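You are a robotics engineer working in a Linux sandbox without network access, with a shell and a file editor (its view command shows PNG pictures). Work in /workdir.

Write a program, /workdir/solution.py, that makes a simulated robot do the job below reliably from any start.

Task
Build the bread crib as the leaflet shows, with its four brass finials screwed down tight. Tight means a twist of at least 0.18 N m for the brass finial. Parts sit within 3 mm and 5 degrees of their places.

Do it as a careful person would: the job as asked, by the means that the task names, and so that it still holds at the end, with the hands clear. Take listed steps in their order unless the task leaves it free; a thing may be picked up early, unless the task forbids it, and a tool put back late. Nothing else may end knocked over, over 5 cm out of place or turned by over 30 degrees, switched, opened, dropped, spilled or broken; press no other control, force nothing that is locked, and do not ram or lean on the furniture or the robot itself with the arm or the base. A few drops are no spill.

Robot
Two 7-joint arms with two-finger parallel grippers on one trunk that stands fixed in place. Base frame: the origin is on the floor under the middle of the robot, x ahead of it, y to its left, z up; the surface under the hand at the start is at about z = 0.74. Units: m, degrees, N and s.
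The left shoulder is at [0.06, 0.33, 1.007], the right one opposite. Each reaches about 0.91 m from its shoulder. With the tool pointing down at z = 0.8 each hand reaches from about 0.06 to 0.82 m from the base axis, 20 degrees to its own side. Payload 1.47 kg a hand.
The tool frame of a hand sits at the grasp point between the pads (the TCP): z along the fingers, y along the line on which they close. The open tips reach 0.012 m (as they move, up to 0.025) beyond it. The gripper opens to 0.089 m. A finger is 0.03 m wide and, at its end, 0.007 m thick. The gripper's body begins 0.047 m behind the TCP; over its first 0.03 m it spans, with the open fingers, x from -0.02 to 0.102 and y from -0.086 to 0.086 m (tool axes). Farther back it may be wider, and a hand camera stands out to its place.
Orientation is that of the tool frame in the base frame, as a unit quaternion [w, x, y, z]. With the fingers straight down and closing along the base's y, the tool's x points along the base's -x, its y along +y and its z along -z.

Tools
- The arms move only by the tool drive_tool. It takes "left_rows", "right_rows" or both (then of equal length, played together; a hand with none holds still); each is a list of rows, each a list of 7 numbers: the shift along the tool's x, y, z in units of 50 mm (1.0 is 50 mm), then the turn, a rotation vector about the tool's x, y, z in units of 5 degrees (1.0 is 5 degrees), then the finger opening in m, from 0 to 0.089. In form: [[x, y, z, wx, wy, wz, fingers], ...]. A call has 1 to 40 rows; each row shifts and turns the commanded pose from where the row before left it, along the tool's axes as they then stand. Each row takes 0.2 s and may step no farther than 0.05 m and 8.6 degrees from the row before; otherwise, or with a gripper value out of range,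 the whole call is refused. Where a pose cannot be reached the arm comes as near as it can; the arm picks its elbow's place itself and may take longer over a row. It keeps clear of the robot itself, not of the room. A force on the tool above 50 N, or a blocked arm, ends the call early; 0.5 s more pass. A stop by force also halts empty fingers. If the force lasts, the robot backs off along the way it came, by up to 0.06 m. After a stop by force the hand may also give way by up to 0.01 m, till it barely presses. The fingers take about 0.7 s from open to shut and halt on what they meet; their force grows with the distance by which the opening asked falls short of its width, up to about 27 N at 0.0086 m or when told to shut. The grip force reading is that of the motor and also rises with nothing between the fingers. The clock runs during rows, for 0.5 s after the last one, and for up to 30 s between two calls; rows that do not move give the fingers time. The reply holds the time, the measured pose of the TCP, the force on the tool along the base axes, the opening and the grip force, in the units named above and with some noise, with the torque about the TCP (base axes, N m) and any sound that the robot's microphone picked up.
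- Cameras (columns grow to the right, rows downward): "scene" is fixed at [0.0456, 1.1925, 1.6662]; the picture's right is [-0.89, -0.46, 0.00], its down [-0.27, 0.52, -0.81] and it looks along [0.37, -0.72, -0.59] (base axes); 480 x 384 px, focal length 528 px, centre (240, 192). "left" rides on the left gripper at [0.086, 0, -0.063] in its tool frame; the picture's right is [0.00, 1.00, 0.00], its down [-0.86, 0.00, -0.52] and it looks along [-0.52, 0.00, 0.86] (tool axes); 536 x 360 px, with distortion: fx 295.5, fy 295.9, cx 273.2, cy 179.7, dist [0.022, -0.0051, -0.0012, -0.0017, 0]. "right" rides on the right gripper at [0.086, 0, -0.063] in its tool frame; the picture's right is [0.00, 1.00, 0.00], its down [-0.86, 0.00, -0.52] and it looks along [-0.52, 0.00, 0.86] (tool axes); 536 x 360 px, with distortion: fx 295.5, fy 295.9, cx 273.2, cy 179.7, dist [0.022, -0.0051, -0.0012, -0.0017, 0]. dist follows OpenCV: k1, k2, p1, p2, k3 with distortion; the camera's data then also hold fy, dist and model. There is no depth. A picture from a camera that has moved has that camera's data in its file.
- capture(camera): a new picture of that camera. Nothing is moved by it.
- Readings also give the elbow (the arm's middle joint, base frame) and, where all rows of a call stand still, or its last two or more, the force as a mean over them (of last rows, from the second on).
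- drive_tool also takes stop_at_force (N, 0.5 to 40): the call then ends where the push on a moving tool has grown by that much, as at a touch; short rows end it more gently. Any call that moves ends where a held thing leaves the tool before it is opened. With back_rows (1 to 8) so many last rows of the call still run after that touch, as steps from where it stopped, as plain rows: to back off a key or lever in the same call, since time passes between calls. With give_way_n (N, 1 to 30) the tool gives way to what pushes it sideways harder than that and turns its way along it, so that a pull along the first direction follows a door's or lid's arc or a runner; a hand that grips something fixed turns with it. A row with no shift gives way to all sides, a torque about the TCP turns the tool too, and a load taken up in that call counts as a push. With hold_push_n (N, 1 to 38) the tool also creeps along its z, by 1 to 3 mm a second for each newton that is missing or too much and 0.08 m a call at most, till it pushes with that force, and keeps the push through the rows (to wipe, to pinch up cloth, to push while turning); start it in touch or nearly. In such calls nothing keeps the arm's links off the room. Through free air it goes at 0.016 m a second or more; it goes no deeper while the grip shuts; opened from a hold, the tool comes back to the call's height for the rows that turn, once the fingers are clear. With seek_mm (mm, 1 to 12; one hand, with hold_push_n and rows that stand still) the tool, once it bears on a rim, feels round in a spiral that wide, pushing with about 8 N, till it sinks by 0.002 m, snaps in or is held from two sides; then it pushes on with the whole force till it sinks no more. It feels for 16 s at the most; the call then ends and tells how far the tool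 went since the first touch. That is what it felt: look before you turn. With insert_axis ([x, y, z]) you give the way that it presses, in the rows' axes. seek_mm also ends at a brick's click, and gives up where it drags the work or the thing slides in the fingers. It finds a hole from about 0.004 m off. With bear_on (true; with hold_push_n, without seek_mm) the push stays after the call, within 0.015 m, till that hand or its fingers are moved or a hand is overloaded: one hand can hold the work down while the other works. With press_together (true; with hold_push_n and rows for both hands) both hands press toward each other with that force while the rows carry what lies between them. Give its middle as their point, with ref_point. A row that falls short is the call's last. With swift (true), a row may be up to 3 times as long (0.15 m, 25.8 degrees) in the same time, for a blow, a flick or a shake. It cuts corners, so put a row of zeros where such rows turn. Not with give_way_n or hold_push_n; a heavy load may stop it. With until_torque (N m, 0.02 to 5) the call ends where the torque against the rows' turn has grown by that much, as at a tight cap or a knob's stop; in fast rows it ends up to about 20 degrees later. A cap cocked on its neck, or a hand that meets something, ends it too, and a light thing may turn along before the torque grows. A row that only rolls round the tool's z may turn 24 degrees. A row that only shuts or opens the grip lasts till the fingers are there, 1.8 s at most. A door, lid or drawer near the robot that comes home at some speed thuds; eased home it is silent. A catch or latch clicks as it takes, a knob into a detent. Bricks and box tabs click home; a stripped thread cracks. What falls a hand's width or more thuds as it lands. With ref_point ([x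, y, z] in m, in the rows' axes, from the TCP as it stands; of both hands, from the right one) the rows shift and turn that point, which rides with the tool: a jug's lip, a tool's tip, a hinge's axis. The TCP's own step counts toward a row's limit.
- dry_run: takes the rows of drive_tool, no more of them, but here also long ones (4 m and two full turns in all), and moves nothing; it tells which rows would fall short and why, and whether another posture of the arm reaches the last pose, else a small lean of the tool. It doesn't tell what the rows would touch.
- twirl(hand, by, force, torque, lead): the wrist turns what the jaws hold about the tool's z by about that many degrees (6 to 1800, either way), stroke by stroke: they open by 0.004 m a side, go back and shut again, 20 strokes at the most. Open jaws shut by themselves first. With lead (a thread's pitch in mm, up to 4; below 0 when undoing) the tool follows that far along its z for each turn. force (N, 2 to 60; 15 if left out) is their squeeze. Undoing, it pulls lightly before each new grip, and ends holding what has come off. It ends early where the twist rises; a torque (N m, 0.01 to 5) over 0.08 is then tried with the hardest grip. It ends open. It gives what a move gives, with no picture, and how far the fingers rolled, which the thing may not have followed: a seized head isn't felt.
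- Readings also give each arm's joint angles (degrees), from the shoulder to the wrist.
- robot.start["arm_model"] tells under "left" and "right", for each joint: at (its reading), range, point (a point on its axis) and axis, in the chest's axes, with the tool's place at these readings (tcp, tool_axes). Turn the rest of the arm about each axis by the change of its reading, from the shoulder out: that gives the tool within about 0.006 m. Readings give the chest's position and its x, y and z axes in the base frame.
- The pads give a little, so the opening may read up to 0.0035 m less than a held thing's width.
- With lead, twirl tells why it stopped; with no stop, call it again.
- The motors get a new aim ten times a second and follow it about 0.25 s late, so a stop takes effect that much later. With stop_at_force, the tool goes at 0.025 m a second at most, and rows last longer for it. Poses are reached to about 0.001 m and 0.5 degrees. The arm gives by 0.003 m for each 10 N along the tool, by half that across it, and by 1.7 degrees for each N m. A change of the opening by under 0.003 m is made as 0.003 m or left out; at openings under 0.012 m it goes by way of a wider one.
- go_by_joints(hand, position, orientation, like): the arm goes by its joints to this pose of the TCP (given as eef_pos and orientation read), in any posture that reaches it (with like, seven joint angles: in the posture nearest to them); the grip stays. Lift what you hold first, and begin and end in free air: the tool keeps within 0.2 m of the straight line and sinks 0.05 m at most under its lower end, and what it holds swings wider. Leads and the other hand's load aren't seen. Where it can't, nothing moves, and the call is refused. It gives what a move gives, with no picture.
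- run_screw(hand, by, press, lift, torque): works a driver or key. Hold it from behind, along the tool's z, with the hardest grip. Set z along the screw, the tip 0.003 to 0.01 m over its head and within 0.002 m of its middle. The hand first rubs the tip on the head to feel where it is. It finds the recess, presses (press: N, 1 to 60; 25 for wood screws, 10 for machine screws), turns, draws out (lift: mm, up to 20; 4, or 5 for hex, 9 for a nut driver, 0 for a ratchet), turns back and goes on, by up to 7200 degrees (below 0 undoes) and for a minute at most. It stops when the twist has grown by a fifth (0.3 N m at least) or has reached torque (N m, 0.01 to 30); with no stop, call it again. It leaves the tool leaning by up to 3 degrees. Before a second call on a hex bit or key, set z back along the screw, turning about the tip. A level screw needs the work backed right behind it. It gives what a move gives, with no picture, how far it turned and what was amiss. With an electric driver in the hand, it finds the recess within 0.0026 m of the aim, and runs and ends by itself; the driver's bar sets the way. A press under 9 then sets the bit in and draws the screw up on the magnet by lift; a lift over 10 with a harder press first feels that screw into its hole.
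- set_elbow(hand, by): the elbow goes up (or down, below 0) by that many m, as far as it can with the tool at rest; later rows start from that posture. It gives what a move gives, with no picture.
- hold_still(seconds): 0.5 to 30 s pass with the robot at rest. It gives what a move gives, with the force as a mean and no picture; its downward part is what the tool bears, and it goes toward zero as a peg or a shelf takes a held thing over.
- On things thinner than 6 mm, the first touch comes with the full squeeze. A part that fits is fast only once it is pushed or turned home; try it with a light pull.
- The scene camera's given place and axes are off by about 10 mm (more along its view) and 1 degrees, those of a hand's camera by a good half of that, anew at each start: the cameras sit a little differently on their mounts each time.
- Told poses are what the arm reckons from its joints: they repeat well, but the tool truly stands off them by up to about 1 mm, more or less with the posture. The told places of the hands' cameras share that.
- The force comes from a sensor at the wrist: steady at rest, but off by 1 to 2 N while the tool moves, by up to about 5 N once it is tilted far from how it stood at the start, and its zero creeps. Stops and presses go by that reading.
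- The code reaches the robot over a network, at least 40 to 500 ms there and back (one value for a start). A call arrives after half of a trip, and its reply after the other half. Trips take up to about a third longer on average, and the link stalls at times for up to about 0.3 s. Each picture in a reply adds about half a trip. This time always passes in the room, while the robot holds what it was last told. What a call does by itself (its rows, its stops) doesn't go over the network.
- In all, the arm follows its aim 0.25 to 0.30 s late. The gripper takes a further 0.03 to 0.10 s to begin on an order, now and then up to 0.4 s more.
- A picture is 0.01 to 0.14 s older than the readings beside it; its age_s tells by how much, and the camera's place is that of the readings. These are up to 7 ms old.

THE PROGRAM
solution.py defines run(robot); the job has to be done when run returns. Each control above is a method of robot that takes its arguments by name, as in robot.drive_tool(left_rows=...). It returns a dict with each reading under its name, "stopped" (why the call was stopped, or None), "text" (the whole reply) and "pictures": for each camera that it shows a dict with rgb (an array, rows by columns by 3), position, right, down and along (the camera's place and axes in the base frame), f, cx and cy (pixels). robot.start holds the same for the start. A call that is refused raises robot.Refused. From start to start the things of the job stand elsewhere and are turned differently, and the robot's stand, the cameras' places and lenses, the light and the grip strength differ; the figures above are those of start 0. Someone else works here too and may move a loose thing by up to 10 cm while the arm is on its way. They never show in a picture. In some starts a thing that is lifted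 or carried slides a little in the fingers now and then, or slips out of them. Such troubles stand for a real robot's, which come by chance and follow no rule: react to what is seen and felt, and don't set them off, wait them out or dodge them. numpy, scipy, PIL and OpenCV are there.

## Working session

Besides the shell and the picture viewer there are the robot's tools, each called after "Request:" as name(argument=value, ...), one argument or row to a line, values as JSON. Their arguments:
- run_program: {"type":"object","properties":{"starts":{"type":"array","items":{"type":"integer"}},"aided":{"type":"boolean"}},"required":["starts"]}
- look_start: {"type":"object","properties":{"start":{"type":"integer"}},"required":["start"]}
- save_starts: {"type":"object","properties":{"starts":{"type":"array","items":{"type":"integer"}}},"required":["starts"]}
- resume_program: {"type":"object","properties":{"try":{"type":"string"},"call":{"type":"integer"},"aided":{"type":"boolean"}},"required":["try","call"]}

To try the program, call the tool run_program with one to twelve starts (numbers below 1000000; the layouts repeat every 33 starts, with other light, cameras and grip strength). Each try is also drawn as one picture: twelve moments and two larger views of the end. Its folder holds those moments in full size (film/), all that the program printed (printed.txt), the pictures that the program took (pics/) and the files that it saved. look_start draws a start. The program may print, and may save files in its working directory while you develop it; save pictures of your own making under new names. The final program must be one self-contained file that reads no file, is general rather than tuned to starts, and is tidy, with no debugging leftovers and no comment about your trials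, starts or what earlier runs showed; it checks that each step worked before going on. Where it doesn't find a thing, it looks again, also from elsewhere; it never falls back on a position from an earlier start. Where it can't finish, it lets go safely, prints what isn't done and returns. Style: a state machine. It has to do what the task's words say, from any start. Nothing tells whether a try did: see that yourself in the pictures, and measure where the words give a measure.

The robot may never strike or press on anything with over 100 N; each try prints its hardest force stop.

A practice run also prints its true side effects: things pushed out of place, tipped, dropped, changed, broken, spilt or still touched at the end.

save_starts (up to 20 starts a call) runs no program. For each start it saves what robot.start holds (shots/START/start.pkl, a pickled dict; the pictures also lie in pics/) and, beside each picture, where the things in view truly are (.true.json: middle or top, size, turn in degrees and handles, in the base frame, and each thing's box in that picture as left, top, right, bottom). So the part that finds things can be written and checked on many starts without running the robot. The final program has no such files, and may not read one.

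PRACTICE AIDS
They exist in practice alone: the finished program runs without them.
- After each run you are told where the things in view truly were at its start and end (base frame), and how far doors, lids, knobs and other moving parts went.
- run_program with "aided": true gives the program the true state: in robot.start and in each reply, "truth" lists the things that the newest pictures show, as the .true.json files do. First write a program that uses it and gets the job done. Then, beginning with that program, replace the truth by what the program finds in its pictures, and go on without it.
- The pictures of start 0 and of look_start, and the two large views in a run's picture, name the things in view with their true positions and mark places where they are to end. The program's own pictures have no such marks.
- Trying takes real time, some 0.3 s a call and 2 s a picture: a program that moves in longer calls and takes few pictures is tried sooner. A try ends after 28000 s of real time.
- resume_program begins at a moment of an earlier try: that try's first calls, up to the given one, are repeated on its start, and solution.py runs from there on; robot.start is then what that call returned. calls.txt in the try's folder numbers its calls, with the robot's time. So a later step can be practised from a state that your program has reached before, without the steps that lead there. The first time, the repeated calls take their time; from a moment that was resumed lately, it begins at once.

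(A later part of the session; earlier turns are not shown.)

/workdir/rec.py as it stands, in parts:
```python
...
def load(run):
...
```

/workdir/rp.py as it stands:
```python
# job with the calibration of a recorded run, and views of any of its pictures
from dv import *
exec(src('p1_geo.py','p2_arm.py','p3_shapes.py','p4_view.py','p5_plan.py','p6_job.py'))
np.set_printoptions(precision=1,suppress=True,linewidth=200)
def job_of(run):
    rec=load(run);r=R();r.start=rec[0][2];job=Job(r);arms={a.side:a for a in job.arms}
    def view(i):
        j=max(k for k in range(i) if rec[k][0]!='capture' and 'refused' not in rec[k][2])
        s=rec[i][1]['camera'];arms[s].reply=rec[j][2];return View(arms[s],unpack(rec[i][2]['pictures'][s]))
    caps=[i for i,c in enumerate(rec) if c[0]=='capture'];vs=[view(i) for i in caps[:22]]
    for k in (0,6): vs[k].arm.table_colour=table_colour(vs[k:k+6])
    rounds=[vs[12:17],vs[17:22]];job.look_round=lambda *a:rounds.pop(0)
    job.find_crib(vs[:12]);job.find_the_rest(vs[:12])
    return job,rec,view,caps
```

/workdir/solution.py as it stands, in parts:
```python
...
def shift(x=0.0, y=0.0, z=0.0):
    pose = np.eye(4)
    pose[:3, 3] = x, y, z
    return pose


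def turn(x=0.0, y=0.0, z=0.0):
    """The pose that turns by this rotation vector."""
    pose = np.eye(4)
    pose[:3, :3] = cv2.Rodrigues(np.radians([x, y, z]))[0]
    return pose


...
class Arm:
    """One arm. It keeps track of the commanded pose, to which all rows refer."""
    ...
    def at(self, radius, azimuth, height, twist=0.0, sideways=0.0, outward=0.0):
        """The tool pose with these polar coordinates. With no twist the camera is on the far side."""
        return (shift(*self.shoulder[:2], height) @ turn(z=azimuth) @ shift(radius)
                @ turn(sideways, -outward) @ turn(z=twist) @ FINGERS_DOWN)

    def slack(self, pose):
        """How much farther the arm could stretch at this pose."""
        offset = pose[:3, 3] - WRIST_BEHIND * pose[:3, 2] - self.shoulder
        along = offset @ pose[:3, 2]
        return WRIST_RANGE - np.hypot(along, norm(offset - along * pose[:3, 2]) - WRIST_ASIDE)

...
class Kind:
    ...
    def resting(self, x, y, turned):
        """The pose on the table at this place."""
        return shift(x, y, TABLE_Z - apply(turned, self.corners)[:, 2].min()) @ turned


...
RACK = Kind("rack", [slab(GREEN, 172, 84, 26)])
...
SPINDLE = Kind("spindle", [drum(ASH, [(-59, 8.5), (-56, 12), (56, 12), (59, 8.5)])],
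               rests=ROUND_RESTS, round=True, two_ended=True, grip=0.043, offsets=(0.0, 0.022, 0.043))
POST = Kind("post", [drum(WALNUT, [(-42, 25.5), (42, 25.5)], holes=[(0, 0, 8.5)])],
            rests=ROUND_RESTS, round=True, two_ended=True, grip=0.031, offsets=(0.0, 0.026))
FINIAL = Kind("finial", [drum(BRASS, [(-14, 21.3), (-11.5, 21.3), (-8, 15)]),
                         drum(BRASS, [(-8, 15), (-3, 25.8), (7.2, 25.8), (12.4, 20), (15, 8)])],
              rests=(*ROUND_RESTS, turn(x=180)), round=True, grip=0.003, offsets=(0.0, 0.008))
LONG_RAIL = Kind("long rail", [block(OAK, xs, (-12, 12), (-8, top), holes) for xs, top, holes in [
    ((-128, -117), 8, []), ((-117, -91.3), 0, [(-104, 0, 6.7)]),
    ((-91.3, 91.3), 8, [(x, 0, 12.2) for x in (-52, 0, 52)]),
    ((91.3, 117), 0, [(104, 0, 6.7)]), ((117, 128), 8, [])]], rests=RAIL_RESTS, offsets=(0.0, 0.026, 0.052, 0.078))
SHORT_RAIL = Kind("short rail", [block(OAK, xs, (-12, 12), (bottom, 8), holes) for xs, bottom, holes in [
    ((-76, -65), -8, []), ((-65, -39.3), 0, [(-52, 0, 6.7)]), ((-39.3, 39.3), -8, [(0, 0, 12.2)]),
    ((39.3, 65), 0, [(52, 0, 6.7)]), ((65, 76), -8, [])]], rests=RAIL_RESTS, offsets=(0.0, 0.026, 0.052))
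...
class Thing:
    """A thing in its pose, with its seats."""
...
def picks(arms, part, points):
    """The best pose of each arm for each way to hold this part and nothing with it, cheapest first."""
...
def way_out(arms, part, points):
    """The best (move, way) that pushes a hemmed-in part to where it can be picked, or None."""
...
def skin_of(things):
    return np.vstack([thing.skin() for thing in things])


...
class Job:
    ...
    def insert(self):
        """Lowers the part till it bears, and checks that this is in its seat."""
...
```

```bash
cd /workdir; sed -n 1,400p src/p6_job.py
```

```text
# ---------------------------------------------------------------- the job

STATIONS = [(0.42, 20), (0.66, 14), (0.72, -8), (0.74, -30), (0.52, -38), (0.42, -10)]   # radius, azimuth outward
ROUND_VIEWS = [(-140, 0), (-70, 12), (0, 35), (70, 12), (140, 0)]                        # twist, lean outward
GRIPPED = (0.003, 0.0005, 0.0002, 0.3, 1.0, 0.3)    # how far a part may sit off in the fingers: as it is taken,
CARRIED = (0.0003, 0.0005, 0.004, 0.3, 1.0, 0.3)    # after it may have slid down,
BLOCKED = (0.003, 0.0007, 0.003, 0.5, 3.0, 0.4)     # and after it has missed its seat
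CRIB_PLAY = (0.004, 0.004, 0.0001, 0.02, 0.02, 2.0)
SEAT_PLAY = (0.001, 0.001, 0.006, 3.0, 3.0, 1.0)
CLEAR, SEEN, FAINT = 0.6, 0.4, 0.3                  # shares of its outline that a thing shows where it is
HOVER = 0.010               # how far over its entry a part is held for a last look
ENTERED = {SPINDLE: 0.008, POST: 0.008, LONG_RAIL: 0.004, SHORT_RAIL: 0.004, FINIAL: 0.008}    # height over the seat
FINIAL_GRIP = shift(z=FINIAL.grip + PAD) @ FINGERS_DOWN
PRESS = 14.0                # N on a rail
TWIST = 0.19                # N m that a finial must take
MAX_SETBACKS = 16
MAX_PICKS = 90


class Job:
    """The state machine. Each state is a method that returns the next state, or raises a Setback."""

    def __init__(self, robot):
        self.robot = robot
        self.arms = [Arm(robot, side) for side in ("left", "right")]
        self.arm = self.arms[0]                 # the arm at work; the other one is parked
        self.table = Thing(None, np.eye(4))
        self.seats = crib_seats()
        self.crib = None
        self.fixtures = {}                      # the leaflet and the rack, by kind
        self.loose = []
        self.part = self.move = self.seat = None
        self.goals = []                         # the (host, seat) that the part at work may go to
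        self.surveyed = False                   # whether things are known to be where they were seen
        self.setbacks = self.picks = self.misses = 0

    def run(self):
        state = self.begin
        while state:
            try:
                state = state()
            except (Setback, self.robot.Refused, ValueError) as setback:
                print(f"{state.__name__}: {setback}")
                self.setbacks += 1
                state = self.recover if self.setbacks <= MAX_SETBACKS + 3 else None
        self.report()

    # ------------------------------------------------------------ helpers

    def things(self, but=None):
        return [thing for thing in [self.crib, *self.fixtures.values(), *self.loose] if thing is not but]

    def open_seats(self, kind):
        return [(self.crib, seat) for seat in self.seats if seat.kind is kind and not seat.filled]

    def rack_seats(self):
        """The seats of the rack over which there is nothing."""
        if not (rack := self.fixtures.get(RACK)):
            return []
        taken = KDTree(skin_of(self.things(but=rack))[:, :2])
        return [(rack, seat) for seat in rack_seats() if taken.query((rack.pose @ seat.pose)[:2, 3])[0] > 0.012]

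    def spare_seats(self, kind, rest):
        """Places to put a part by. A spindle stands safer in the rack than on the table."""
        stands = kind is SPINDLE and lean_of(rest) < 1
        spare = [(self.table, Seat(kind, pose, cost=3.0 * stands)) for pose in free_places(kind, rest, self.things())]
        return spare + self.rack_seats() * stands

    def seat_of(self, part):
        """The open seat of the crib that a part is in, if any."""
        for _, seat in self.open_seats(part.kind):
            error = invert(self.crib.pose @ seat.pose) @ part.pose
            lean = min(lean_of(error), 180 - lean_of(error)) if part.kind.two_ended else lean_of(error)
            if norm(error[:2, 3]) < 0.003 and abs(error[2, 3]) < 0.012 and lean < 5:
                return seat
        return None

    def in_crib(self, part):
        return np.all(np.abs(apply(invert(self.crib.pose), part.skin())[:, :2]) < BASE.size[:2] / 2, axis=1).any()

    def park(self):
        self.arm.travel(self.arm.at(0.36, 50 * self.arm.outward, 1.08), exact=False)

    def take_turn(self, arm):
        """Puts this arm to work, and has it keep above a rail that stands on end."""
        tops = [part.corners()[:, 2].max() + 0.015 for part in self.loose]
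        arm.travel_z = self.arm.travel_z = max([TRAVEL_Z, *tops])
        if arm is not self.arm:
            self.park()
            self.arm = arm
        return arm

    def look_round(self, point, arm=None):
        """Five close views of a point, by the arm on its side unless one is named."""
        arm = self.take_turn(arm or min(self.arms, key=lambda arm: norm(arm.shoulder - point)))
        return [arm.look_at(point, *way) for way in ROUND_VIEWS]

    def refit(self, thing, views, least=FAINT):
        """Corrects the pose of a thing from fresh views, and makes sure that it is still there."""
        play = CRIB_PLAY if thing is self.crib else ON_TABLE
        if fit(thing, views, self.things(but=thing), play, unseen=1.0) < least:
            raise Setback(f"the {thing.kind.name} is not where it was")

    def measure_hold(self, view, play):
        """Finds how the part sits in the fingers."""
        arm, part = self.arm, view.held[0]
        if not arm.holds(arm.part.width):
            raise Setback(f"the {part.kind.name} is not in the fingers")
        frame = shift(*apply(view.tool, PAD * UP)) @ turn(z=heading(view.tool[:3, 1]) - 90)
        fit(part, [view], self.things(), play, frame=frame, reaches=(16, 8, 4, 3))
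        arm.part.pose = invert(view.tool) @ part.pose

    # ------------------------------------------------------------ finding things

    def begin(self):
        """Parks the left arm, out of the right one's way."""
        self.take_turn(self.arms[1])
        return self.choose

    def survey(self):
        """Looks over the whole table with both hands, after each setback from other places."""
        aside = (0, 6, -6)[self.setbacks % 3]
        views = []
        for arm in sorted(self.arms, key=lambda arm: arm is not self.arm):
            for radius, azimuth in STATIONS:
                self.take_turn(arm).travel(arm.at(radius, azimuth * arm.outward + aside, 1.1, 2 * aside, outward=31),
                                           exact=False)
                views.append(arm.look())
            if not self.crib:
                arm.table_colour = table_colour(views[-len(STATIONS):])
        self.find_crib(views)
        self.check_uprights(views)
        self.find_the_rest(views)
        for kind in (LONG_RAIL, SHORT_RAIL, POST, FINIAL, SPINDLE):
            while self.missing(kind) > 0 and self.search(kind, views):
                pass
        self.surveyed = True
        return self.choose

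    def missing(self, kind):
        return len(self.open_seats(kind)) - sum(part.kind is kind for part in self.loose)

    def find_crib(self, views):
        if self.crib and fit(self.crib, views, [], CRIB_PLAY) > CLEAR:
            return
        poses = guesses(BASE, 1, views, [])
        if not poses:
            raise Setback("the base is not in sight")
        crib = Thing(BASE, poses[0], self.seats)
        if self.crib and crib.pose[:2, 0] @ self.crib.pose[:2, 0] < 0:
            crib.pose = crib.pose @ turn(z=180)
        for arm in sorted(self.arms, key=lambda arm: arm is not self.arm):
            views = views + self.look_round(apply(crib.pose, 0.04 * UP), arm)
        if fit(crib, views, [], (0.01, 0.01, 0.0002, 0.5, 0.5, 3), reaches=(24, 24, 16, 16, 10, 10, 6, 6, 3, 3, 3),
               camera_play=(0.005, 0.005, 0.01, 0.7, 0.7, 0.7)) < (SEEN if self.crib else CLEAR):
            raise Setback("the base does not fit its pictures")
        self.crib = crib

    def check_uprights(self, views):
        """Makes sure of the spindles and the posts in the crib, as long as no rail hides them."""
        filled = [seat for seat in self.seats if seat.filled]
        if not any(seat.kind in RAILS for seat in filled):
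            for seat in filled:
                part, seat.filled = Thing(seat.kind, self.crib.pose @ seat.pose), False
                seat.filled = fit(part, views, self.things(), SEAT_PLAY, reaches=(3, 3)) > FAINT

    def find_the_rest(self, views):
        """Finds the leaflet and the rack, and the parts that are where they were seen before or laid out."""
        expected, self.loose = self.loose, []
        for kind in (LEAFLET, RACK):
            for thing in find(kind, 1, views, self.things(but=self.fixtures.get(kind)), least=0.2):
                self.fixtures[kind] = thing
        self.confirm(expected, views)
        if self.missing(SPINDLE) > 0:
            self.confirm([Thing(SPINDLE, rack.pose @ seat.pose) for rack, seat in self.rack_seats()], views)
        if not self.picks:
            for kind in (LONG_RAIL, SHORT_RAIL, POST, FINIAL):
                self.loose += find(kind, self.missing(kind), views, self.things())

    def confirm(self, parts, views):
        """Adds those of these parts to the loose ones that the views bear out."""
        known = self.things() + parts
        self.loose += [part for part in parts if fit(part, views, known, ON_TABLE, reaches=(4, 3)) > 0.5]

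    def search(self, kind, views):
        """Looks for a missing part in its seats, then closely at what may be it, and last at the crib.
        Returns whether it has found one."""
        for host, seat in self.open_seats(kind):
            part = Thing(kind, host.pose @ seat.pose @ shift(z=0.004))
            if fit(part, views, self.things(), SEAT_PLAY, reaches=(6, 4, 3, 3)) > 0.5 and self.admit(part):
                return True
        known, shares = self.things(), {}
        points = [middle for middle, _ in itertools.islice(sightings(kind, views, known), 3)]
        for point in points + [apply(self.crib.pose, 0.03 * UP)]:
            close = self.look_round(point)
            shares.update(identify(kind, middle, axis, close, known)
                          for middle, axis in itertools.islice(sightings(kind, close, known), 2))
            if kind in RAILS:
                shares.update(rails_on_base(kind, close, known))
            parts = sorted(shares, key=shares.get, reverse=True)
            if any(shares[part] > CLEAR and self.admit(part) for part in parts):
                return True
        return any(shares[part] > (FAINT if self.in_crib(part) else SEEN) and self.admit(part) for part in parts)

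    def admit(self, part):
        """Takes note of a part that has turned up. Returns whether it is a new one."""
        if any(part.overlaps(other) for other in self.loose if other.kind is part.kind):
            return False
        if seat := self.seat_of(part):
            seat.filled = True
        else:
            self.loose.append(part)
        return True

    # ------------------------------------------------------------ choosing

    def choose(self):
        """Settles on the next step, in the leaflet's order. What has fallen into the crib comes out first."""
        self.part = self.move = None
        if self.setbacks > MAX_SETBACKS or self.picks > MAX_PICKS:
            return self.finish
        if not self.surveyed:
            return self.survey
        self.seat = self.next_seat()
        if not self.seat:
            return self.inspect
        strays = [part for part in self.loose if self.in_crib(part)]
        if not strays and self.seat.kind in (SPINDLE, FINIAL) and self.lack_of_reach(self.farthest_rod()) > 0:
            return self.pull
        if not strays and self.seat.filled:
            return self.regrip if self.seat.kind is FINIAL else self.press
        parts = strays[-1:] or [part for part in self.loose if part.kind is self.seat.kind]
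        if not parts:
            self.setbacks += 3
            raise Setback(f"no {self.seat.kind.name} is in sight")
        self.plan_for(parts, direct=parts[0].kind is self.seat.kind and len(strays) < 2)
        if self.move:
            return self.approach
        self.part = parts[-1]
        return self.make_room

    def next_seat(self):
        """A rail is pressed home before the next one is laid; a finial that is not yet tight waits for the others."""
        undone = [seat for seat in self.seats if not seat.done]
        return max((seat for seat in undone if seat.kind is undone[0].kind),
                   key=lambda seat: seat.filled != (seat.kind is FINIAL), default=None)

    def plan_for(self, parts, direct):
        """Plans the next move of one of these parts: to the crib, or to where it is handed over or turned further."""
        kind, things = parts[0].kind, self.things(but=parts[0] if len(parts) == 1 else None)
        onward = self.open_seats(kind)
        self.goals = onward * direct
        cost, self.part, self.move = plan(self.arms, parts, self.goals, things)
        if not self.move and not any(picks(self.arms, part, skin_of(self.things())) for part in parts):
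            return
        for number, rest in enumerate(kind.rests):
            if cost < 5.5 + 11 * number:
                return
            spare = self.spare_seats(kind, rest)
            for host, seat in spare:
                seat.cost += 1.5 + plan(self.arms, [Thing(kind, host.pose @ seat.pose)], onward, things)[0]
            spare = [(host, seat) for host, seat in spare if seat.cost < np.inf]
            onward, self.goals = onward + spare, self.goals + spare
            cost, self.part, self.move = plan(self.arms, parts, self.goals, things)

    def make_room(self):
        """Frees a part that the hand cannot get at: what is in the way is put by, or else the part is pushed clear."""
        part, neighbours = self.part, [other for other in self.loose if other is not self.part]
        for other in in_the_way(self.arms, part, [self.crib, *self.fixtures.values()], neighbours):
            self.plan_for([other], direct=False)
            if self.move:
                return self.approach
        self.part = part
        if not self.in_crib(part) or picks(self.arms, part, skin_of(self.things())):
            return self.shove
        seats = {Thing(seat.kind, self.crib.pose @ seat.pose): seat for seat in self.seats if seat.filled}
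        others = in_the_way(self.arms, part, [Thing(BASE, self.crib.pose), *self.things(but=self.crib)], seats)
        if not others:
            return self.shove
        topmost = list(seats)[-1]
        self.seat = seats[others[-1] if topmost.kind in (SPINDLE, POST) else topmost]
        return self.undo

    def undo(self):
        """Has a part that is in the way taken out again, like one that has fallen in. A finial is unscrewed."""
        seat, self.seat.fast = self.seat, False
        if seat.kind is FINIAL:
            return self.regrip
        seat.filled = False
        self.loose.append(Thing(seat.kind, self.crib.pose @ seat.pose))
        return self.choose

    def screwing_pose(self, arm, seat):
        """The pose of the hand on a finial in this seat, at the beginning of a stroke."""
        tool = self.crib.pose @ seat.pose @ FINIAL_GRIP
        return tool @ turn(z=arm.polar(tool)[3] - STROKE_START)

    def screwing_arm(self, seat):
        return max(self.arms, key=lambda arm: arm.slack(self.screwing_pose(arm, seat)))

    def lack_of_reach(self, seat):
        arm = self.screwing_arm(seat)
        return 0.003 - arm.slack(shift(z=0.03) @ self.screwing_pose(arm, seat))

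    def farthest_rod(self):
        """Of the finials' seats that are not done, the one that an upright hand can least reach."""
        return max((seat for seat in self.seats if seat.kind is FINIAL and not seat.done), key=self.lack_of_reach)

    def pull(self):
        """Draws the base nearer by a bare rod, or later by the short rail on it, so that its finial is in reach."""
        seat = self.farthest_rod()
        arm, rod = self.screwing_arm(seat), Thing(ROD, self.crib.pose @ seat.pose @ shift(z=-0.058))
        rails = [Thing(SHORT_RAIL, self.crib.pose @ other.pose) for other in self.seats
                 if other.kind is SHORT_RAIL and other.done]
        handle = min(rails or [rod], key=lambda thing: norm((thing.pose - rod.pose)[:3, 3]))
        self.move = next(iter(picks([arm], handle, skin_of(self.things()))), None)
        if not self.move:
            raise Setback("the base is out of reach")
        grip = invert(self.crib.pose) @ self.move.tool
        self.take_turn(arm).opening = self.move.opening
        arm.travel(self.move.tool)
        self.refit(self.crib, [arm.look()])
        if arm.lower(self.crib.pose @ grip, (0, 0.005)):
            raise Setback(f"something is in the way at the {handle.kind.name}")
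        arm.set_fingers(0)
        way = (arm.shoulder - rod.pose[:3, 3]) * (1, 1, 0)
        way *= min(self.lack_of_reach(seat) + 0.004, 0.015) / norm(way)
        arm.drive([shift(*way * share) @ arm.aim for share in np.linspace(0.1, 1, 10)], stop_at_force=20)
        arm.set_fingers(self.move.opening)
        self.picks += 1
        self.crib.pose = shift(*way / 2) @ self.crib.pose
        views = [arm.look_at(apply(self.crib.pose, 0.04 * UP), twist, 20) for twist in (-30, 30)]
        if fit(self.crib, views, self.things(but=self.crib), (0.01, 0.01, 0.0002, 0.3, 0.3, 6),
               reaches=(24, 16, 10, 6, 3, 3)) < SEEN:
            raise Setback("the base is not where it was drawn")
        return self.choose

    def shove(self):
        """Pushes a part that the hand has no room to take out into the open."""
        part = self.part
        self.setbacks += 1
        hemmed_in = all(move.cost > 2 for move in picks(self.arms, part, skin_of(self.things())))
        if not (found := hemmed_in and way_out(self.arms, part, skin_of(self.things(but=part)))):
            raise Setback(f"there is no way to bring a {part.kind.name} to its place")
        self.move, way = found
        arm = self.take_turn(self.move.arm)
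        arm.opening = 0
        arm.travel(self.move.tool)
        if arm.lower(self.move.tool, (0.008, 0.005), (0, 0.002)) and arm.height_over(self.move.tool) > 0.003:
            raise Setback(f"something is in the way at the {part.kind.name}")
        arm.drive([shift(*way * share) @ arm.aim for share in np.linspace(0.05, 1, 20)], stop_at_force=TOUCH)
        return self.recover

    # ------------------------------------------------------------ bringing a part

    def approach(self):
        """Goes over the part, makes sure of its place, and comes down round it."""
        arm, part, move = self.take_turn(self.move.arm), self.part, self.move
        self.picks += 1
        grip = invert(part.pose) @ move.tool
        arm.opening = move.opening
        arm.travel(move.tool)
        self.refit(part, [arm.look()], least=0.15)
        tool = part.pose @ grip
        grazes = lowest(tool, move.opening)[0] < TABLE_Z + 0.001        # then the lower finger feels for the table
        if arm.lower(tool, (0.008, 0.005), (-0.004 * grazes, 0.002)) and arm.height_over(tool) > 0.003:
            raise Setback(f"something is in the way at the {part.kind.name}")
        return self.grasp

    def grasp(self):
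        """Shuts the fingers, and checks by their width and by a look that they have the part."""
        arm, part = self.arm, self.part
        arm.set_fingers(0)
        held, found = Thing(part.kind, self.move.hold.copy()), invert(arm.pose) @ part.pose
        if not arm.holds(held.width):
            raise Setback(f"the fingers did not close on the {part.kind.name}")
        held.pose[[0, 2], 3] = found[[0, 2], 3]
        self.loose.remove(part)
        arm.part, self.misses = held, 0
        swung = not part.kind.round and angle_between(found, held.pose) > 3
        self.measure_hold(arm.look(), CARRIED if swung else GRIPPED)
        if self.in_crib(part) and arm.held_down(0.03):
            arm.part = None
            raise Setback(f"the {part.kind.name} is stuck in the crib")
        return self.carry

    def carry(self):
        """Takes the part over the seat that suits the way it is held."""
        arm = self.take_turn(self.arm)
        self.move = put(arm, arm.part.pose, self.goals, skin_of(self.things()))
        if not self.move:
            raise Setback(f"there is no place for the {arm.part.kind.name} as it is held")
        arm.travel(self.move.tool)
        return self.align if self.surveyed else self.insert

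    def align(self):
        """Measures the part and its host, first from high up, then just over the seat."""
        arm, (host, seat) = self.arm, self.move.goal
        place = invert(host.pose) @ self.move.tool @ self.move.hold
        views = []
```

```bash
cd /workdir; sed -n 400,800p src/p6_job.py; cat build.py; cat runs/035_start207/printed.txt | uniq -c
```

```text
        views = []
        for last in (False, True):
            views.append(arm.look())
            self.measure_hold(views[-1], BLOCKED if self.misses else CARRIED)
            if host is not self.table:
                self.refit(host, views)
            self.move.hold = arm.part.pose
            self.move.tool = host.pose @ place @ invert(self.move.hold)
            if not last and arm.lower(self.move.tool, (seat.entry + HOVER, 0.005)) and host is not self.table:
                raise Setback(f"something is in the way of the {seat.kind.name}")
        return self.insert

    def insert(self):
        """Lowers the part till it bears, and checks that this is in its seat."""
        arm, tool, (host, seat) = self.arm, self.move.tool, self.move.goal
        stages = [(seat.entry - 0.006, 0.0015), (0.008, 0.005)] if seat.entry > 0.03 else []
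        arm.lower(tool, (seat.entry + HOVER, 0.005), *stages, (-0.006, 0.0015))
        if host is self.table:
            return self.release
        if arm.height_over(tool) > ENTERED[seat.kind]:
            arm.seek()
            aside = shift(*(arm.aim - tool)[:2, 3])
            host.pose, tool = aside @ host.pose, aside @ tool
            self.move.tool = tool
            arm.lower(tool, (-0.006, 0.0015))
        if arm.height_over(tool) > ENTERED[seat.kind] + 0.002:
            return self.retry
        self.seat = seat
        return self.engage if seat.kind is FINIAL else self.release

    def retry(self):
        """Lifts a part that has missed its seat and brings it afresh, three times in all."""
        self.misses += 1
        if self.misses > 2:
            raise Setback(f"the {self.arm.part.kind.name} does not go into its seat")
        return self.carry

    def release(self):
        """Lets go, rises, and checks that the part has stayed. After the last post, everything is looked over."""
        arm, (host, seat) = self.arm, self.move.goal
        arm.part = None
        arm.set_fingers(self.move.opening)
        arm.travel(arm.aim)
        if not self.surveyed:
            return self.choose
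        view = arm.look()
        self.part = Thing(seat.kind, host.pose @ seat.pose)
        self.loose.append(self.part)
        if host is self.crib:
            self.refit(host, [view])
            self.part.pose = host.pose @ seat.pose
        if seat.kind not in RAILS or host is not self.crib:
            self.refit(self.part, [view], least=0.2)
        if host is self.crib:
            self.loose.remove(self.part)
            seat.filled = True
            self.surveyed = seat.kind is not POST or bool(self.open_seats(POST))
        return self.choose

    def press(self):
        """Presses a rail home with shut fingers, and checks how high it then lies."""
        seat = self.seat
        place, (length, _, height) = self.crib.pose @ seat.pose, seat.kind.size
        arm = self.take_turn(max(self.arms, key=lambda arm: arm.slack(place @ FINGERS_DOWN) + 0.03 * (arm is self.arm)))
        arm.set_fingers(0)
        for offset in (0, 0.2, -0.2, 0):
            tool = self.pressing_pose(arm, apply(place, (offset * length, 0, height / 2)))
            arm.travel(tool)
            arm.lower(tool, (0.014, 0.005), (-0.008, 0.002), force=PRESS)
            if arm.height_over(tool) < -0.003:
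                break
            if not offset and arm.height_over(tool) < 0.002:
                seat.fast = True
                return self.choose
        seat.filled = False
        raise Setback(f"the {seat.kind.name} does not lie in its seat")

    @staticmethod
    def pressing_pose(arm, point):
        """The most upright pose in which the shut fingertips touch this point."""
        for outward in range(0, 45, 5):
            tool = arm.at(*arm.polar(shift(*point))[:3], outward=outward) @ shift(z=-tip_reach(0))
            tool = shift(*tool[:2, 0] * 0.013 * np.sign(outward), point[2] - lowest(tool, 0)[0]) @ tool
            if arm.reaches(shift(z=0.03) @ tool):
                break
        return tool

    # ------------------------------------------------------------ screwing

    def regrip(self):
        """Comes down again on a finial that is on its rod: one that is not yet tight, or one that is in the way."""
        arm = self.take_turn(self.screwing_arm(self.seat))
        arm.opening, self.misses = FINIAL.width + 0.012, 0
        arm.travel(self.screwing_pose(arm, self.seat))
        self.refit(self.crib, [arm.look()])
        if arm.lower(self.screwing_pose(arm, self.seat), (0.002, 0.003)):
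            raise Setback("something is in the way at the finial")
        return self.unscrew if any(map(self.in_crib, self.loose)) else self.engage

    def stroke(self, **options):
        """Grips the finial and turns it about its rod. Returns whether the twist ended that."""
        arm, seat = self.arm, self.seat
        if arm.opening:
            arm.set_fingers(0)
        if not arm.holds(FINIAL.width):
            seat.filled = False
            raise Setback("the finial is not on its rod")
        rod = self.crib.pose @ seat.pose
        start = invert(rod) @ arm.aim
        return arm.drive([rod @ turn(z=-23.8 * row) @ start for row in range(1, 13)], **options)

    def turn_back(self):
        """Lets go of the finial and turns back for the next stroke, following the finial down."""
        arm, home = self.arm, self.screwing_pose(self.arm, self.seat)
        arm.set_fingers(FINIAL.width + 0.009)
        turned = STROKE_START - arm.polar(arm.aim)[3]
        height = max(arm.aim[2, 3] - home[2, 3] - turned / 360 * THREAD, 0)
        arm.drive([arm.aim @ turn(z=-turned * share) for share in (1 / 3, 2 / 3, 1)] + [home @ shift(z=-height)])

    def note_off_rod(self):
        self.arm.part, self.seat.filled = Thing(FINIAL, invert(FINIAL_GRIP)), False

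    def engage(self):
        """Gives the finial its first turn, and checks by a light pull that its thread has caught."""
        self.arm.part, self.seat.filled = None, True
        self.stroke(until_torque=TWIST)
        if self.arm.held_down(0.002):
            return self.screw
        self.note_off_rod()
        self.goals = self.open_seats(FINIAL)
        return self.retry

    def screw(self):
        """Runs the finial down its rod, till it takes the twist that makes it tight."""
        for _ in range(15):
            self.turn_back()
            if self.stroke(until_torque=TWIST):
                return self.tighten
        self.setbacks += 2
        raise Setback("the finial does not take the twist")

    def tighten(self):
        """Wrings the finial while the pads slip on it, as the wrist springs back a little when the twist stops it."""
        for _ in range(2):
            self.turn_back()
            self.stroke()
        self.turn_back()
        self.seat.fast = True
        return self.choose

    def unscrew(self):
        """Turns a finial off its rod again, to put it by."""
        for _ in range(6):
            if self.arm.twirl_off():
                self.note_off_rod()
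                self.goals = self.spare_seats(FINIAL, FINIAL.rests[0])
                return self.carry
        self.setbacks += 3
        raise Setback("the finial does not come off")

    # ------------------------------------------------------------ setbacks and the end

    def recover(self):
        """Forgets the part at work, puts down what is still held, and has everything looked at afresh."""
        arm, self.surveyed = self.arm, False
        if self.move:
            self.move.arm.failures.append(self.move.tool)
        if self.part in self.loose:
            self.loose.remove(self.part)
        arm.drive([arm.aim])
        if arm.part and arm.width > 0.005:
            kind, as_held = arm.part.kind, arm.pose @ arm.part.pose
            self.goals = []
            for rank, rest in enumerate([*kind.rests[:2], shift(*-as_held[:3, 3]) @ as_held]):
                self.goals += [(self.table, Seat(kind, pose, cost=10.0 * rank))
                               for pose in free_places(kind, rest, self.things())]
            return self.carry
        arm.part = None
        if not arm.opening:
            arm.set_fingers(min(arm.width + 0.012, OPEN))
        return self.choose

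    def inspect(self):
        """Looks at the finished crib from all round. A finial that is not down is seen to again."""
        views = self.look_round(apply(self.crib.pose, 0.08 * UP))
        self.refit(self.crib, views)
        for seat in self.seats[len(SPINDLE_SPOTS) + len(ROD_SPOTS):]:
            seat.filled = False
            part = Thing(seat.kind, self.crib.pose @ seat.pose)
            seat.filled = fit(part, views, self.things(), LEVEL, reaches=(5, 3, 3), unseen=1.0) > 0.2
            seat.fast = seat.filled and norm((part.pose - self.crib.pose @ seat.pose)[:3, 3]) < 0.003
        if (seat := self.next_seat()) and seat.kind is FINIAL:
            self.setbacks += 3
            raise Setback("a finial is not down on the rails")
        return self.finish

    def finish(self):
        self.park()

    def report(self):
        undone = Counter(f"{seat.kind.name} {'not fast' if seat.filled else 'not seen in its place'}"
                         for seat in self.seats if not seat.done)
        if undone:
            print("Not done:", ", ".join(f"{count} x {what}" for what, count in undone.items()))
        else:
            print("The crib is built and its finials are tight.")


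def run(robot):
    Job(robot).run()
import sys,re
parts=[open(f'/workdir/src/{n}').read().strip('\n') for n in ('p1_geo.py','p2_arm.py','p3_shapes.py','p4_view.py','p5_plan.py','p6_job.py')]
s='\n\n\n'.join(parts)+'\n'
if 'final' not in sys.argv:
    job=parts[-1]
    states=sorted(set(re.findall(r'(?:return|state =|else) \(?self\.(\w+)\b(?![\.\(\[])',job))&set(re.findall(r'def (\w+)\(self\):',job)))
    s+=f'\n\n_STATES={states}\n_NOSCREW={"noscrew" in sys.argv}\n'+open('/workdir/src/dev.py').read()
    for a in sys.argv[1:]:
        if a.endswith('.py'): s+='\n'+open(a).read()
    print(states)
open('/workdir/solution.py','w').write(s);compile(s,'s','exec')
      1 carry: stopped in row 6 (right hand): the held thing left the tool; the commanded pose is now the measured one
      8 shove: there is no way to bring a post to its place
      1 Not done: 1 x post not seen in its place, 2 x long rail not seen in its place, 2 x short rail not seen in its place, 4 x finial not seen in its place
```

```bash
cd /workdir; sed -n 1,40p t14.py; ls shots | head -50 | tr '\n' ' '; python - <<'E'
import pickle,numpy as np,sys,glob,json
sys.path.insert(0,'.')
from solution import *
class R: pass
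r=R(); r.start=pickle.load(open('shots/9/start.pkl','rb'))
a=Arm(r,'right')
print(a.shoulder)
for out in (0,20,30,38,45,52,60,70,80,90):
    res=[]
    for z in (0.755,0.785,0.82,0.9,1.0):
        R_=0.5
        while a.slack(a.at(R_,0,z,0,0,out))>0: R_+=0.001
        res.append(round(R_,3))
    print(out,res)
# radial distance of all parts on all layouts
for s in range(33):
    fs=glob.glob(f'shots/{s}/pics/*scene.true.json')
    if not fs: continue
    T=json.load(open(fs[0]))
    if s==0: print(str(T)[:600])
E
```

```text
from rp import *
import sys
job,rec,view,caps=job_of(sys.argv[1])
a,b=int(sys.argv[2]),int(sys.argv[3])
ims=[np.clip(view(i).rgb[:,:,::-1],0,255).astype(np.uint8) for i in caps if a<=i<=b]
print(len(ims),job.crib.pose[:3,3],heading(job.crib.pose[:3,0]))
while len(ims)%3: ims.append(ims[0]*0)
cv2.imwrite('view/a.png',np.vstack([np.hstack(ims[i:i+3]) for i in range(0,len(ims),3)]))
0 1 10 11 12 13 14 15 16 17 18 19 2 20 21 22 23 24 25 26 27 28 29 3 30 31 32 4 5 6 7 8 9 [ 0.0602 -0.3301  1.0068]
0 [0.718, 0.718, 0.716, 0.703, 0.672]
20 [0.797, 0.798, 0.798, 0.791, 0.767]
30 [0.827, 0.83, 0.832, 0.828, 0.809]
38 [0.846, 0.85, 0.853, 0.853, 0.839]
45 [0.857, 0.863, 0.868, 0.871, 0.861]
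52 [0.864, 0.871, 0.877, 0.884, 0.878]
60 [0.864, 0.873, 0.881, 0.893, 0.892]
70 [0.855, 0.866, 0.877, 0.894, 0.901]
80 [0.858, 0.864, 0.869, 0.884, 0.898]
90 [0.865, 0.873, 0.88, 0.889, 0.886]
{'time_s': 0.0, 'things': [{'name': 'crib base', 'centre': [0.442, 0.164, 0.807], 'size': [0.25, 0.146, 0.135], 'yaw': -179.0, 'tilt': 0, 'foot_top_z': [0.74, 0.875], 'box': [228, 161, 334, 251]}, {'name': 'ash spindle', 'centre': [0.564, 0.499, 0.804], 'size': [0.012, 0.012, 0.118], 'yaw': -90.0, 'tilt': 0, 'foot_top_z': [0.745, 0.863], 'box': [170, 250, 179, 285]}, {'name': 'ash spindle', 'centre': [0.564, 0.453, 0.804], 'size': [0.012, 0.012, 0.118], 'yaw': -90.0, 'tilt': 0, 'foot_top_z': [0.745, 0.863], 'box': [181, 238, 189, 272]}, {'name': 'ash spindle', 'centre': [0.564, 0.407, 0.804], 
```

```bash
cd /workdir; python - <<'E'
import pickle,numpy as np,sys,glob,json
for s in range(33):
    seen={}
    for f in glob.glob(f'shots/{s}/pics/*.true.json'):
        for t in json.load(open(f))['things']:
            if 'centre' in t: seen[(t['name'],tuple(t['centre']))]=t
    out=[]
    for (n,c),t in seen.items():
        if any(k in n for k in ('post','finial','rail','spindle')) and 'rack' not in n:
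            r=np.hypot(c[0]-0.06,abs(c[1])-0.33)
            if r>0.72: out.append((round(float(r),3),n.split()[-1] if 'rail' not in n else n))
    print(s,sorted(out,reverse=True))
E
ls runs/035_start207/pics | tail -24 | grep png | tr '\n' ' '
```

```text
0 [(0.744, 'short rail'), (0.724, 'long rail')]
1 [(0.788, 'long rail')]
2 [(0.725, 'post')]
3 [(0.729, 'long rail')]
4 []
5 [(0.748, 'short rail')]
6 [(0.738, 'long rail')]
7 [(0.72, 'long rail')]
8 [(0.748, 'post')]
9 [(0.836, 'post'), (0.798, 'long rail'), (0.725, 'short rail')]
10 [(0.743, 'post'), (0.721, 'long rail')]
11 [(0.79, 'post'), (0.786, 'post'), (0.783, 'long rail'), (0.772, 'short rail')]
12 [(0.745, 'long rail')]
13 [(0.728, 'post')]
14 [(0.756, 'long rail'), (0.735, 'short rail')]
15 []
16 [(0.738, 'long rail')]
17 [(0.81, 'post'), (0.791, 'long rail'), (0.731, 'post')]
18 [(0.836, 'post'), (0.775, 'long rail'), (0.739, 'long rail')]
19 [(0.739, 'long rail')]
20 [(0.746, 'long rail'), (0.72, 'post')]
21 [(0.818, 'short rail'), (0.771, 'long rail')]
22 []
23 [(0.786, 'post'), (0.729, 'long rail')]
24 [(0.787, 'long rail'), (0.775, 'post')]
25 [(0.752, 'long rail'), (0.743, 'post'), (0.724, 'long rail')]
26 [(0.795, 'post'), (0.733, 'long rail')]
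27 []
28 [(0.812, 'post'), (0.777, 'long rail'), (0.759, 'short rail')]
29 []
30 [(0.758, 'post')]
31 [(0.738, 'long rail')]
32 [(0.813, 'post'), (0.746, 'post')]
561_right.png 565_left.png 567_left.png 569_left.png 571_left.png 573_left.png 575_left.png 578_right.png 580_right.png 582_right.png 585_right.png 587_right.png 
```

View /workdir/runs/035_start207/film.png

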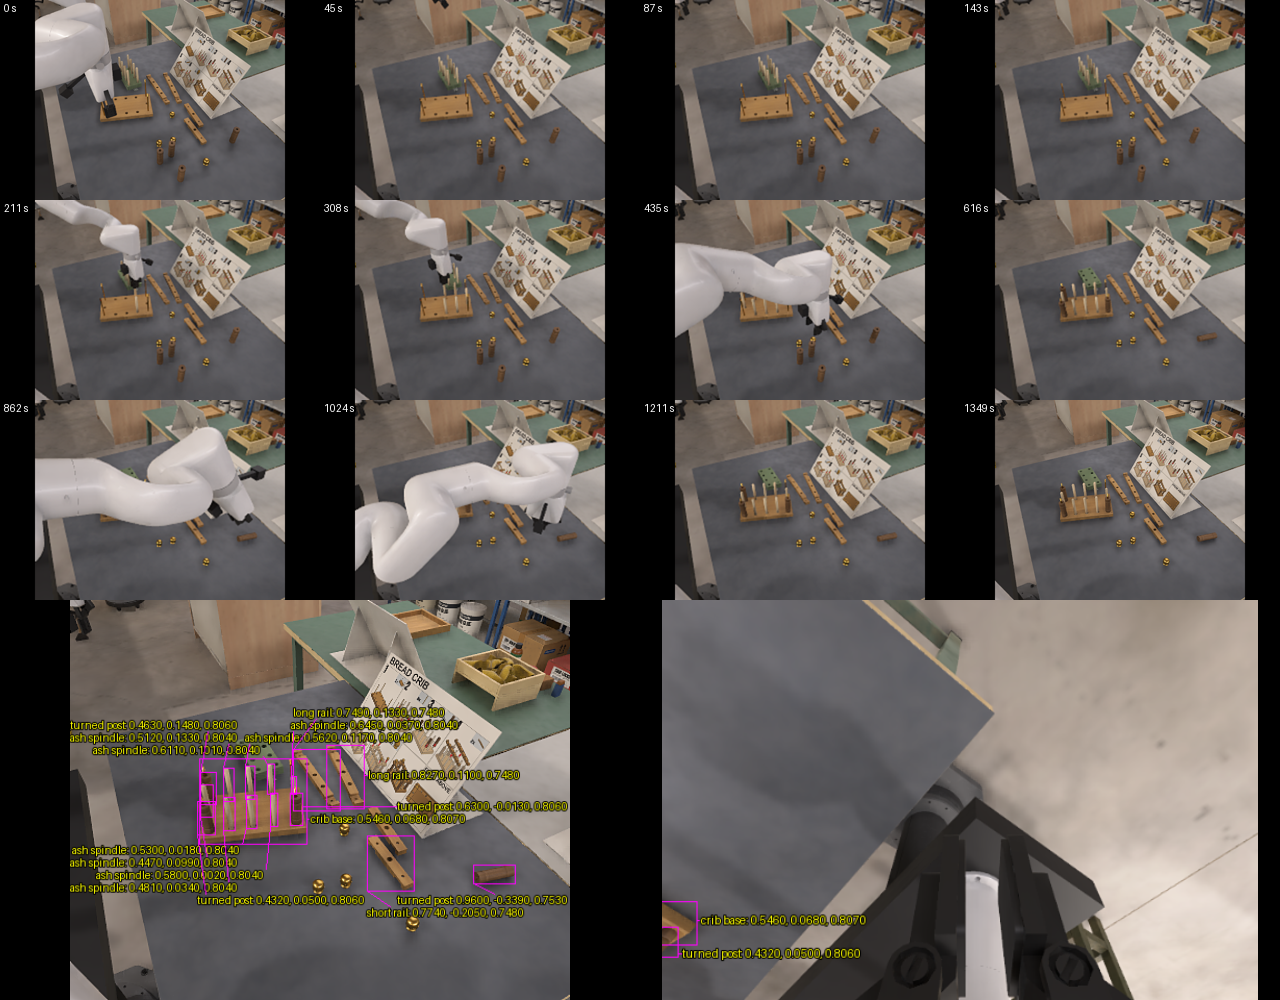

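```bash
cd /workdir; cp -r src bak/src_ctx10; cp solution.py bak/final_035.py; nproc; cat > t20.py <<'E'
import pickle,numpy as np,sys
from multiprocessing import Pool
from solution import *
class R: pass
r=R(); r.start=pickle.load(open('shots/9/start.pkl','rb'))
a=Arm(r,'right')
far=Thing(RACK,shift(0.4,0.5,0.753))
def one(arg):
    k,rad,yaw=arg
    kind,rest={'post':(POST,turn(y=90)),'short':(SHORT_RAIL,np.eye(4)),'long':(LONG_RAIL,np.eye(4)),'spindle':(SPINDLE,turn(y=90)),'finial':(FINIAL,turn(y=90))}[k]
    p=Thing(kind,kind.resting(a.shoulder[0]+rad,a.shoulder[1],turn(z=yaw)@rest))
    m=picks([a],p,skin_of([p,far]))
    if m: return f'{m[0].cost:4.1f}'
    w=way_out([a],p,skin_of([far]))
    if not w: return '   -'
    q=Thing(kind,shift(*w[1])@p.pose)
    return '   S' if picks([a],q,skin_of([q,far])) else '   s'
if __name__=='__main__':
  yaws=(0,10,20,30,45,60,75,90)
  with Pool(4) as P:
    for k in sys.argv[1:]:
        print(k,yaws)
        for rad in np.arange(0.76,0.95,0.02):
            print(f'{rad:.2f}',*P.map(one,[(k,rad,y) for y in yaws]),flush=True)
E
time OMP_NUM_THREADS=1 python t20.py post short finial
```

```text
2
post (0, 10, 20, 30, 45, 60, 75, 90)
0.76  1.5  1.5  1.5  1.5  1.7  2.4  2.9  2.9
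0.78  1.6  1.7  1.8  2.4  2.5  3.4  3.7  3.9
0.80  2.5  2.5  2.5  2.5  3.3  4.3  4.6 14.2
0.82  2.6  2.7  3.0  3.5  4.3  6.2 14.9    S
0.84  3.5  3.5  3.5  4.0  6.5 15.5    S    S
0.86  4.0  5.2  5.0  5.0    s    s    s    s
0.88  5.0  5.0  5.3    s    s    s    s    s
0.90    -    -    -    -    -    -    -    -
0.92    -    -    -    -    -    -    -    -
0.94    -    -    -    -    -    -    -    -
short (0, 10, 20, 30, 45, 60, 75, 90)
0.76  1.9  1.9  2.5  2.4  2.5  2.8  2.9  3.0
0.78  2.5  2.5  2.5  2.5  3.4  3.7  4.0  5.5
0.80  2.9  3.0  3.5  3.5  4.3  4.7  6.4 14.7
0.82  3.5  3.5  3.6  4.8  5.4  7.3 15.7    S
0.84  4.8  4.8  4.8  5.0  7.1  9.9    s    s
0.86  5.1  5.2  5.5  6.3  9.7    s    s    s
0.88  6.3  6.3  6.6  7.6    s    s    s    s
0.90  7.6  7.6  7.7    s    s    s    -    -
0.92  8.1    s    s    s    -    -    -    -
0.94    -    -    -    -    -    -    -    -
finial (0, 10, 20, 30, 45, 60, 75, 90)
0.76  1.5  1.5  1.7  1.9  2.4  2.6  2.9  2.9
0.78  2.5  2.5  2.5  2.5  3.0  3.5  3.9  3.9
0.80  2.5  2.6  2.8  3.4  3.8  4.5  4.8 14.2
0.82  3.5  3.5  3.5  3.7  5.1  5.5 15.1    S
0.84  3.9  4.0  5.0  5.0  7.3    S    S    S
0.86  5.0  5.0  5.1    S    s    s    s    s
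0.88    -    -    -    -    -    -    -    -
0.90    -    -    -    -    -    -    -    -
0.92    -    -    -    -    -    -    -    -
0.94    -    -    -    -    -    -    -    -
real	1m6.637s
user	1m53.906s
sys	0m0.187s
```

```bash
cd /workdir; cat ed.py; grep -n "offsets" src/*.py; grep -vE "drive_tool$|capture$" runs/035_start207/calls.txt | head; awk '$2>520 && $2<620' runs/035_start207/calls.txt | tr '\n' ';'; cat src/dev.py | head -70
```

```text
def sub(path, old, new):
    path='/workdir/src/'+path
    s=open(path).read(); assert s.count(old)==1,(path,old[:70],s.count(old)); open(path,'w').write(s.replace(old,new))
def between(path, a, b, new):
    path='/workdir/src/'+path
    s=open(path).read(); assert s.count(a)==1,(a,s.count(a)); i=s.index(a); j=s.index(b,i+1) if b else len(s); open(path,'w').write(s[:i]+new+s[j:])
src/p3_shapes.py:89:    offsets: tuple = (0.0,)         # how far from its middle, either way, they may hold it when it lies
src/p3_shapes.py:130:               rests=ROUND_RESTS, round=True, two_ended=True, grip=0.043, offsets=(0.0, 0.022, 0.043))
src/p3_shapes.py:132:            rests=ROUND_RESTS, round=True, two_ended=True, grip=0.031, offsets=(0.0, 0.026))
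src/p3_shapes.py:135:              rests=(*ROUND_RESTS, turn(x=180)), round=True, grip=0.003, offsets=(0.0, 0.008))
src/p3_shapes.py:139:    ((91.3, 117), 0, [(104, 0, 6.7)]), ((117, 128), 8, [])]], rests=RAIL_RESTS, offsets=(0.0, 0.026, 0.052, 0.078))
src/p3_shapes.py:142:    ((39.3, 65), 0, [(52, 0, 6.7)]), ((65, 76), -8, [])]], rests=RAIL_RESTS, offsets=(0.0, 0.026, 0.052))
src/p4_view.py:122:        offsets = np.arange(-reach - 4, reach + 5)
src/p4_view.py:123:        grid = (pixels[:, None] + offsets[:, None] * across[:, None]).astype(np.float32)
src/p4_view.py:132:        merit = np.sqrt(np.clip(peak, 0, 0.5)) * np.exp(-0.5 * (offsets[4:-4] / reach) ** 2)
src/p4_view.py:140:        return points, pulls, np.where(merit[best] > 0, offsets[4:-4][best[1]] + fine, np.nan)
src/p5_plan.py:77:        groups = [YAWS] if kind.round else [[yaw @ shift(z=up)] for yaw in YAWS[::9] for up in (0, kind.offsets[-1])]
src/p5_plan.py:85:            for offset in np.union1d(kind.offsets, np.negative(kind.offsets)) for yaw in (0, 180)]
5 19.8 s set_elbow
16 38.9 s set_elbow
40 88.8 s set_elbow
44 100.1 s set_elbow
47 105.0 s set_elbow
50 110.1 s set_elbow
53 114.8 s set_elbow
62 161.5 s set_elbow
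89 233.0 s set_elbow
129 337.4 s set_elbow
200 525.5 s drive_tool;201 526.5 s drive_tool;202 528.4 s drive_tool;203 528.5 s capture;204 542.7 s drive_tool;205 542.8 s capture;206 549.2 s drive_tool;207 550.4 s drive_tool;208 550.5 s capture;209 552.7 s drive_tool;210 553.6 s drive_tool;211 554.6 s drive_tool;212 558.6 s drive_tool;213 558.7 s capture;214 561.6 s drive_tool;215 561.7 s capture;216 564.9 s drive_tool;217 565.0 s capture;218 568.9 s drive_tool;219 569.0 s capture;220 571.9 s drive_tool;221 571.9 s capture;222 574.8 s drive_tool;223 574.9 s capture;224 579.8 s drive_tool;225 582.4 s drive_tool;226 582.5 s capture;227 585.4 s drive_tool;228 585.5 s capture;229 588.8 s drive_tool;230 588.8 s capture;231 592.7 s drive_tool;232 592.8 s capture;233 595.7 s drive_tool;234 595.7 s capture;235 598.6 s drive_tool;236 598.7 s capture;237 616.2 s drive_tool;# ---- development only: records every call, logs states and fits
import pickle as _pickle, time as _time, traceback as _tb, os as _os
np.set_printoptions(precision=1, suppress=True, linewidth=200)
def _pack(r):
    r = dict(r)
    if r.get("pictures"):
        r["pictures"] = {k: {**p, "rgb": None} for k, p in r["pictures"].items()}
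    return r
class _S: log = None; n = 0; t = 0; job = None; hook = None
def _log(*a):
    print(f"[{_S.n} {_S.t:.0f}]", *a, file=_S.log, flush=True)
class _Recorder:
    def __init__(self, robot):
        self.robot, self.start, self.Refused = robot, robot.start, robot.Refused
        self.file = open("record.pkl", "wb") if type(robot).__name__ != "Replay" else None; self.put("start", {}, robot.start)
    def put(self, name, args, reply):
        if self.file: _pickle.dump((name, args, _pack(reply)), self.file); self.file.flush()
    def __getattr__(self, name):
        def call(**args):
            _S.n += 1
            try: reply = getattr(self.robot, name)(**args)
            except self.Refused as e:
                self.put(name, args, {"refused": str(e)}); raise
            _S.t = reply.get("t", _S.t)
            extra = [l for l in reply["text"].split("\n") if "sound" in l or "heard" in l]
            if extra or name == "twirl" or "seek_mm" in args or (name == "set_elbow" and reply["stopped"]): _log("   ", name, reply["stopped"], extra, {k: v for k, v in reply.items() if not k.startswith(("left", "right", "chest", "stopped", "text", "t", "pictures"))})
            if "until_torque" in args:
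                s = "left" if "left_rows" in args else "right"; _log("    stroke", len(args[s + "_rows"]), reply[s + "_force"], reply[s + "_torque"], reply[s + "_eef_pos"][2], (reply["stopped"] or "")[:18])
            self.put(name, args, reply); return reply
        return call
_fit = fit
def fit(thing, views, *a, **k):
    before = thing.pose.copy(); share = _fit(thing, views, *a, **k)
    if a[1] is not ANYHOW and (len(views) < 8 or thing.kind is BASE or k.get("reaches") == (4, 3)):
        f = k.get("frame"); f = shift(*before[:3, 3]) if f is None else f
        d = invert(f) @ thing.pose @ invert(before) @ f
        _log("    fit", "held" if "frame" in k else "", thing.kind.name, f"{share:.2f}", d[:3, 3] * 1000, rotation_of(d))
    if _S.hook: _S.hook(thing, views, a, k, share, before)
    return share
_identify = identify
def identify(kind, middle, axis, *a):
    part, share = _identify(kind, middle, axis, *a)
    _log("    identify", kind.name, f"{share:.2f}", middle * 1000, "->", part.pose[:3, 3] * 1000, f"lean {lean_of(part.pose):.0f} yaw {heading(part.pose[:3, kind.long_axis]):.0f}")
    return part, share
_lower = Arm.lower
def _l(self, target, *st, **k):
    r = _lower(self, target, *st, **k); e = self.pose @ invert(self.aim)
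    _log("    lower", r, f"h {self.height_over(target)*1000:.1f} e", (self.pose - self.aim)[:3, 3] * 1000, rotation_of(e), "F", self.reading("force"), "J", [round(self.reading("joint angles")[i]) for i in (2, 6)])
    return r
Arm.lower = _l
_hd = Arm.held_down
def _h(self, height):
    f0, d = self.reading("force")[2], self.drive
    def drive(*a, **k):
        r = d(*a, **k); _log("    tug", f"idle {self.idle_force} before {f0} now", self.reading("force"), f"z {self.pose[2,3]*1000:.1f}"); return r
    self.drive = drive
    try: return _hd(self, height)
    finally: del self.drive
Arm.held_down = _h
def _wrap(name):
    f = getattr(Job, name)
    def g(self):
        _S.job = self; a = self.arm; c = _time.process_time()
        if name not in ("choose", "approach", "grasp", "align", "insert"): _log(name, a.side, f"w {a.width:.4f}")
        try: nxt = f(self)
        except Exception as e:
            _log("!!", name, repr(e)); raise
        if name in ("choose", "carry") and self.move and nxt.__name__ in ("approach", "align", "insert"):
            m = self.move; _log("    ->", m.arm.side, (self.part or m.arm.part).kind.name, f"cost {m.cost:.1f} open {m.opening:.3f}", (m.tool[:3, 3] * 1000).round(), m.arm.polar(m.tool)[3:], m.goal and ("crib" if m.goal[0] is self.crib else "SPARE"), f"cpu {_time.process_time()-c:.0f}")
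        if name == "survey":
```

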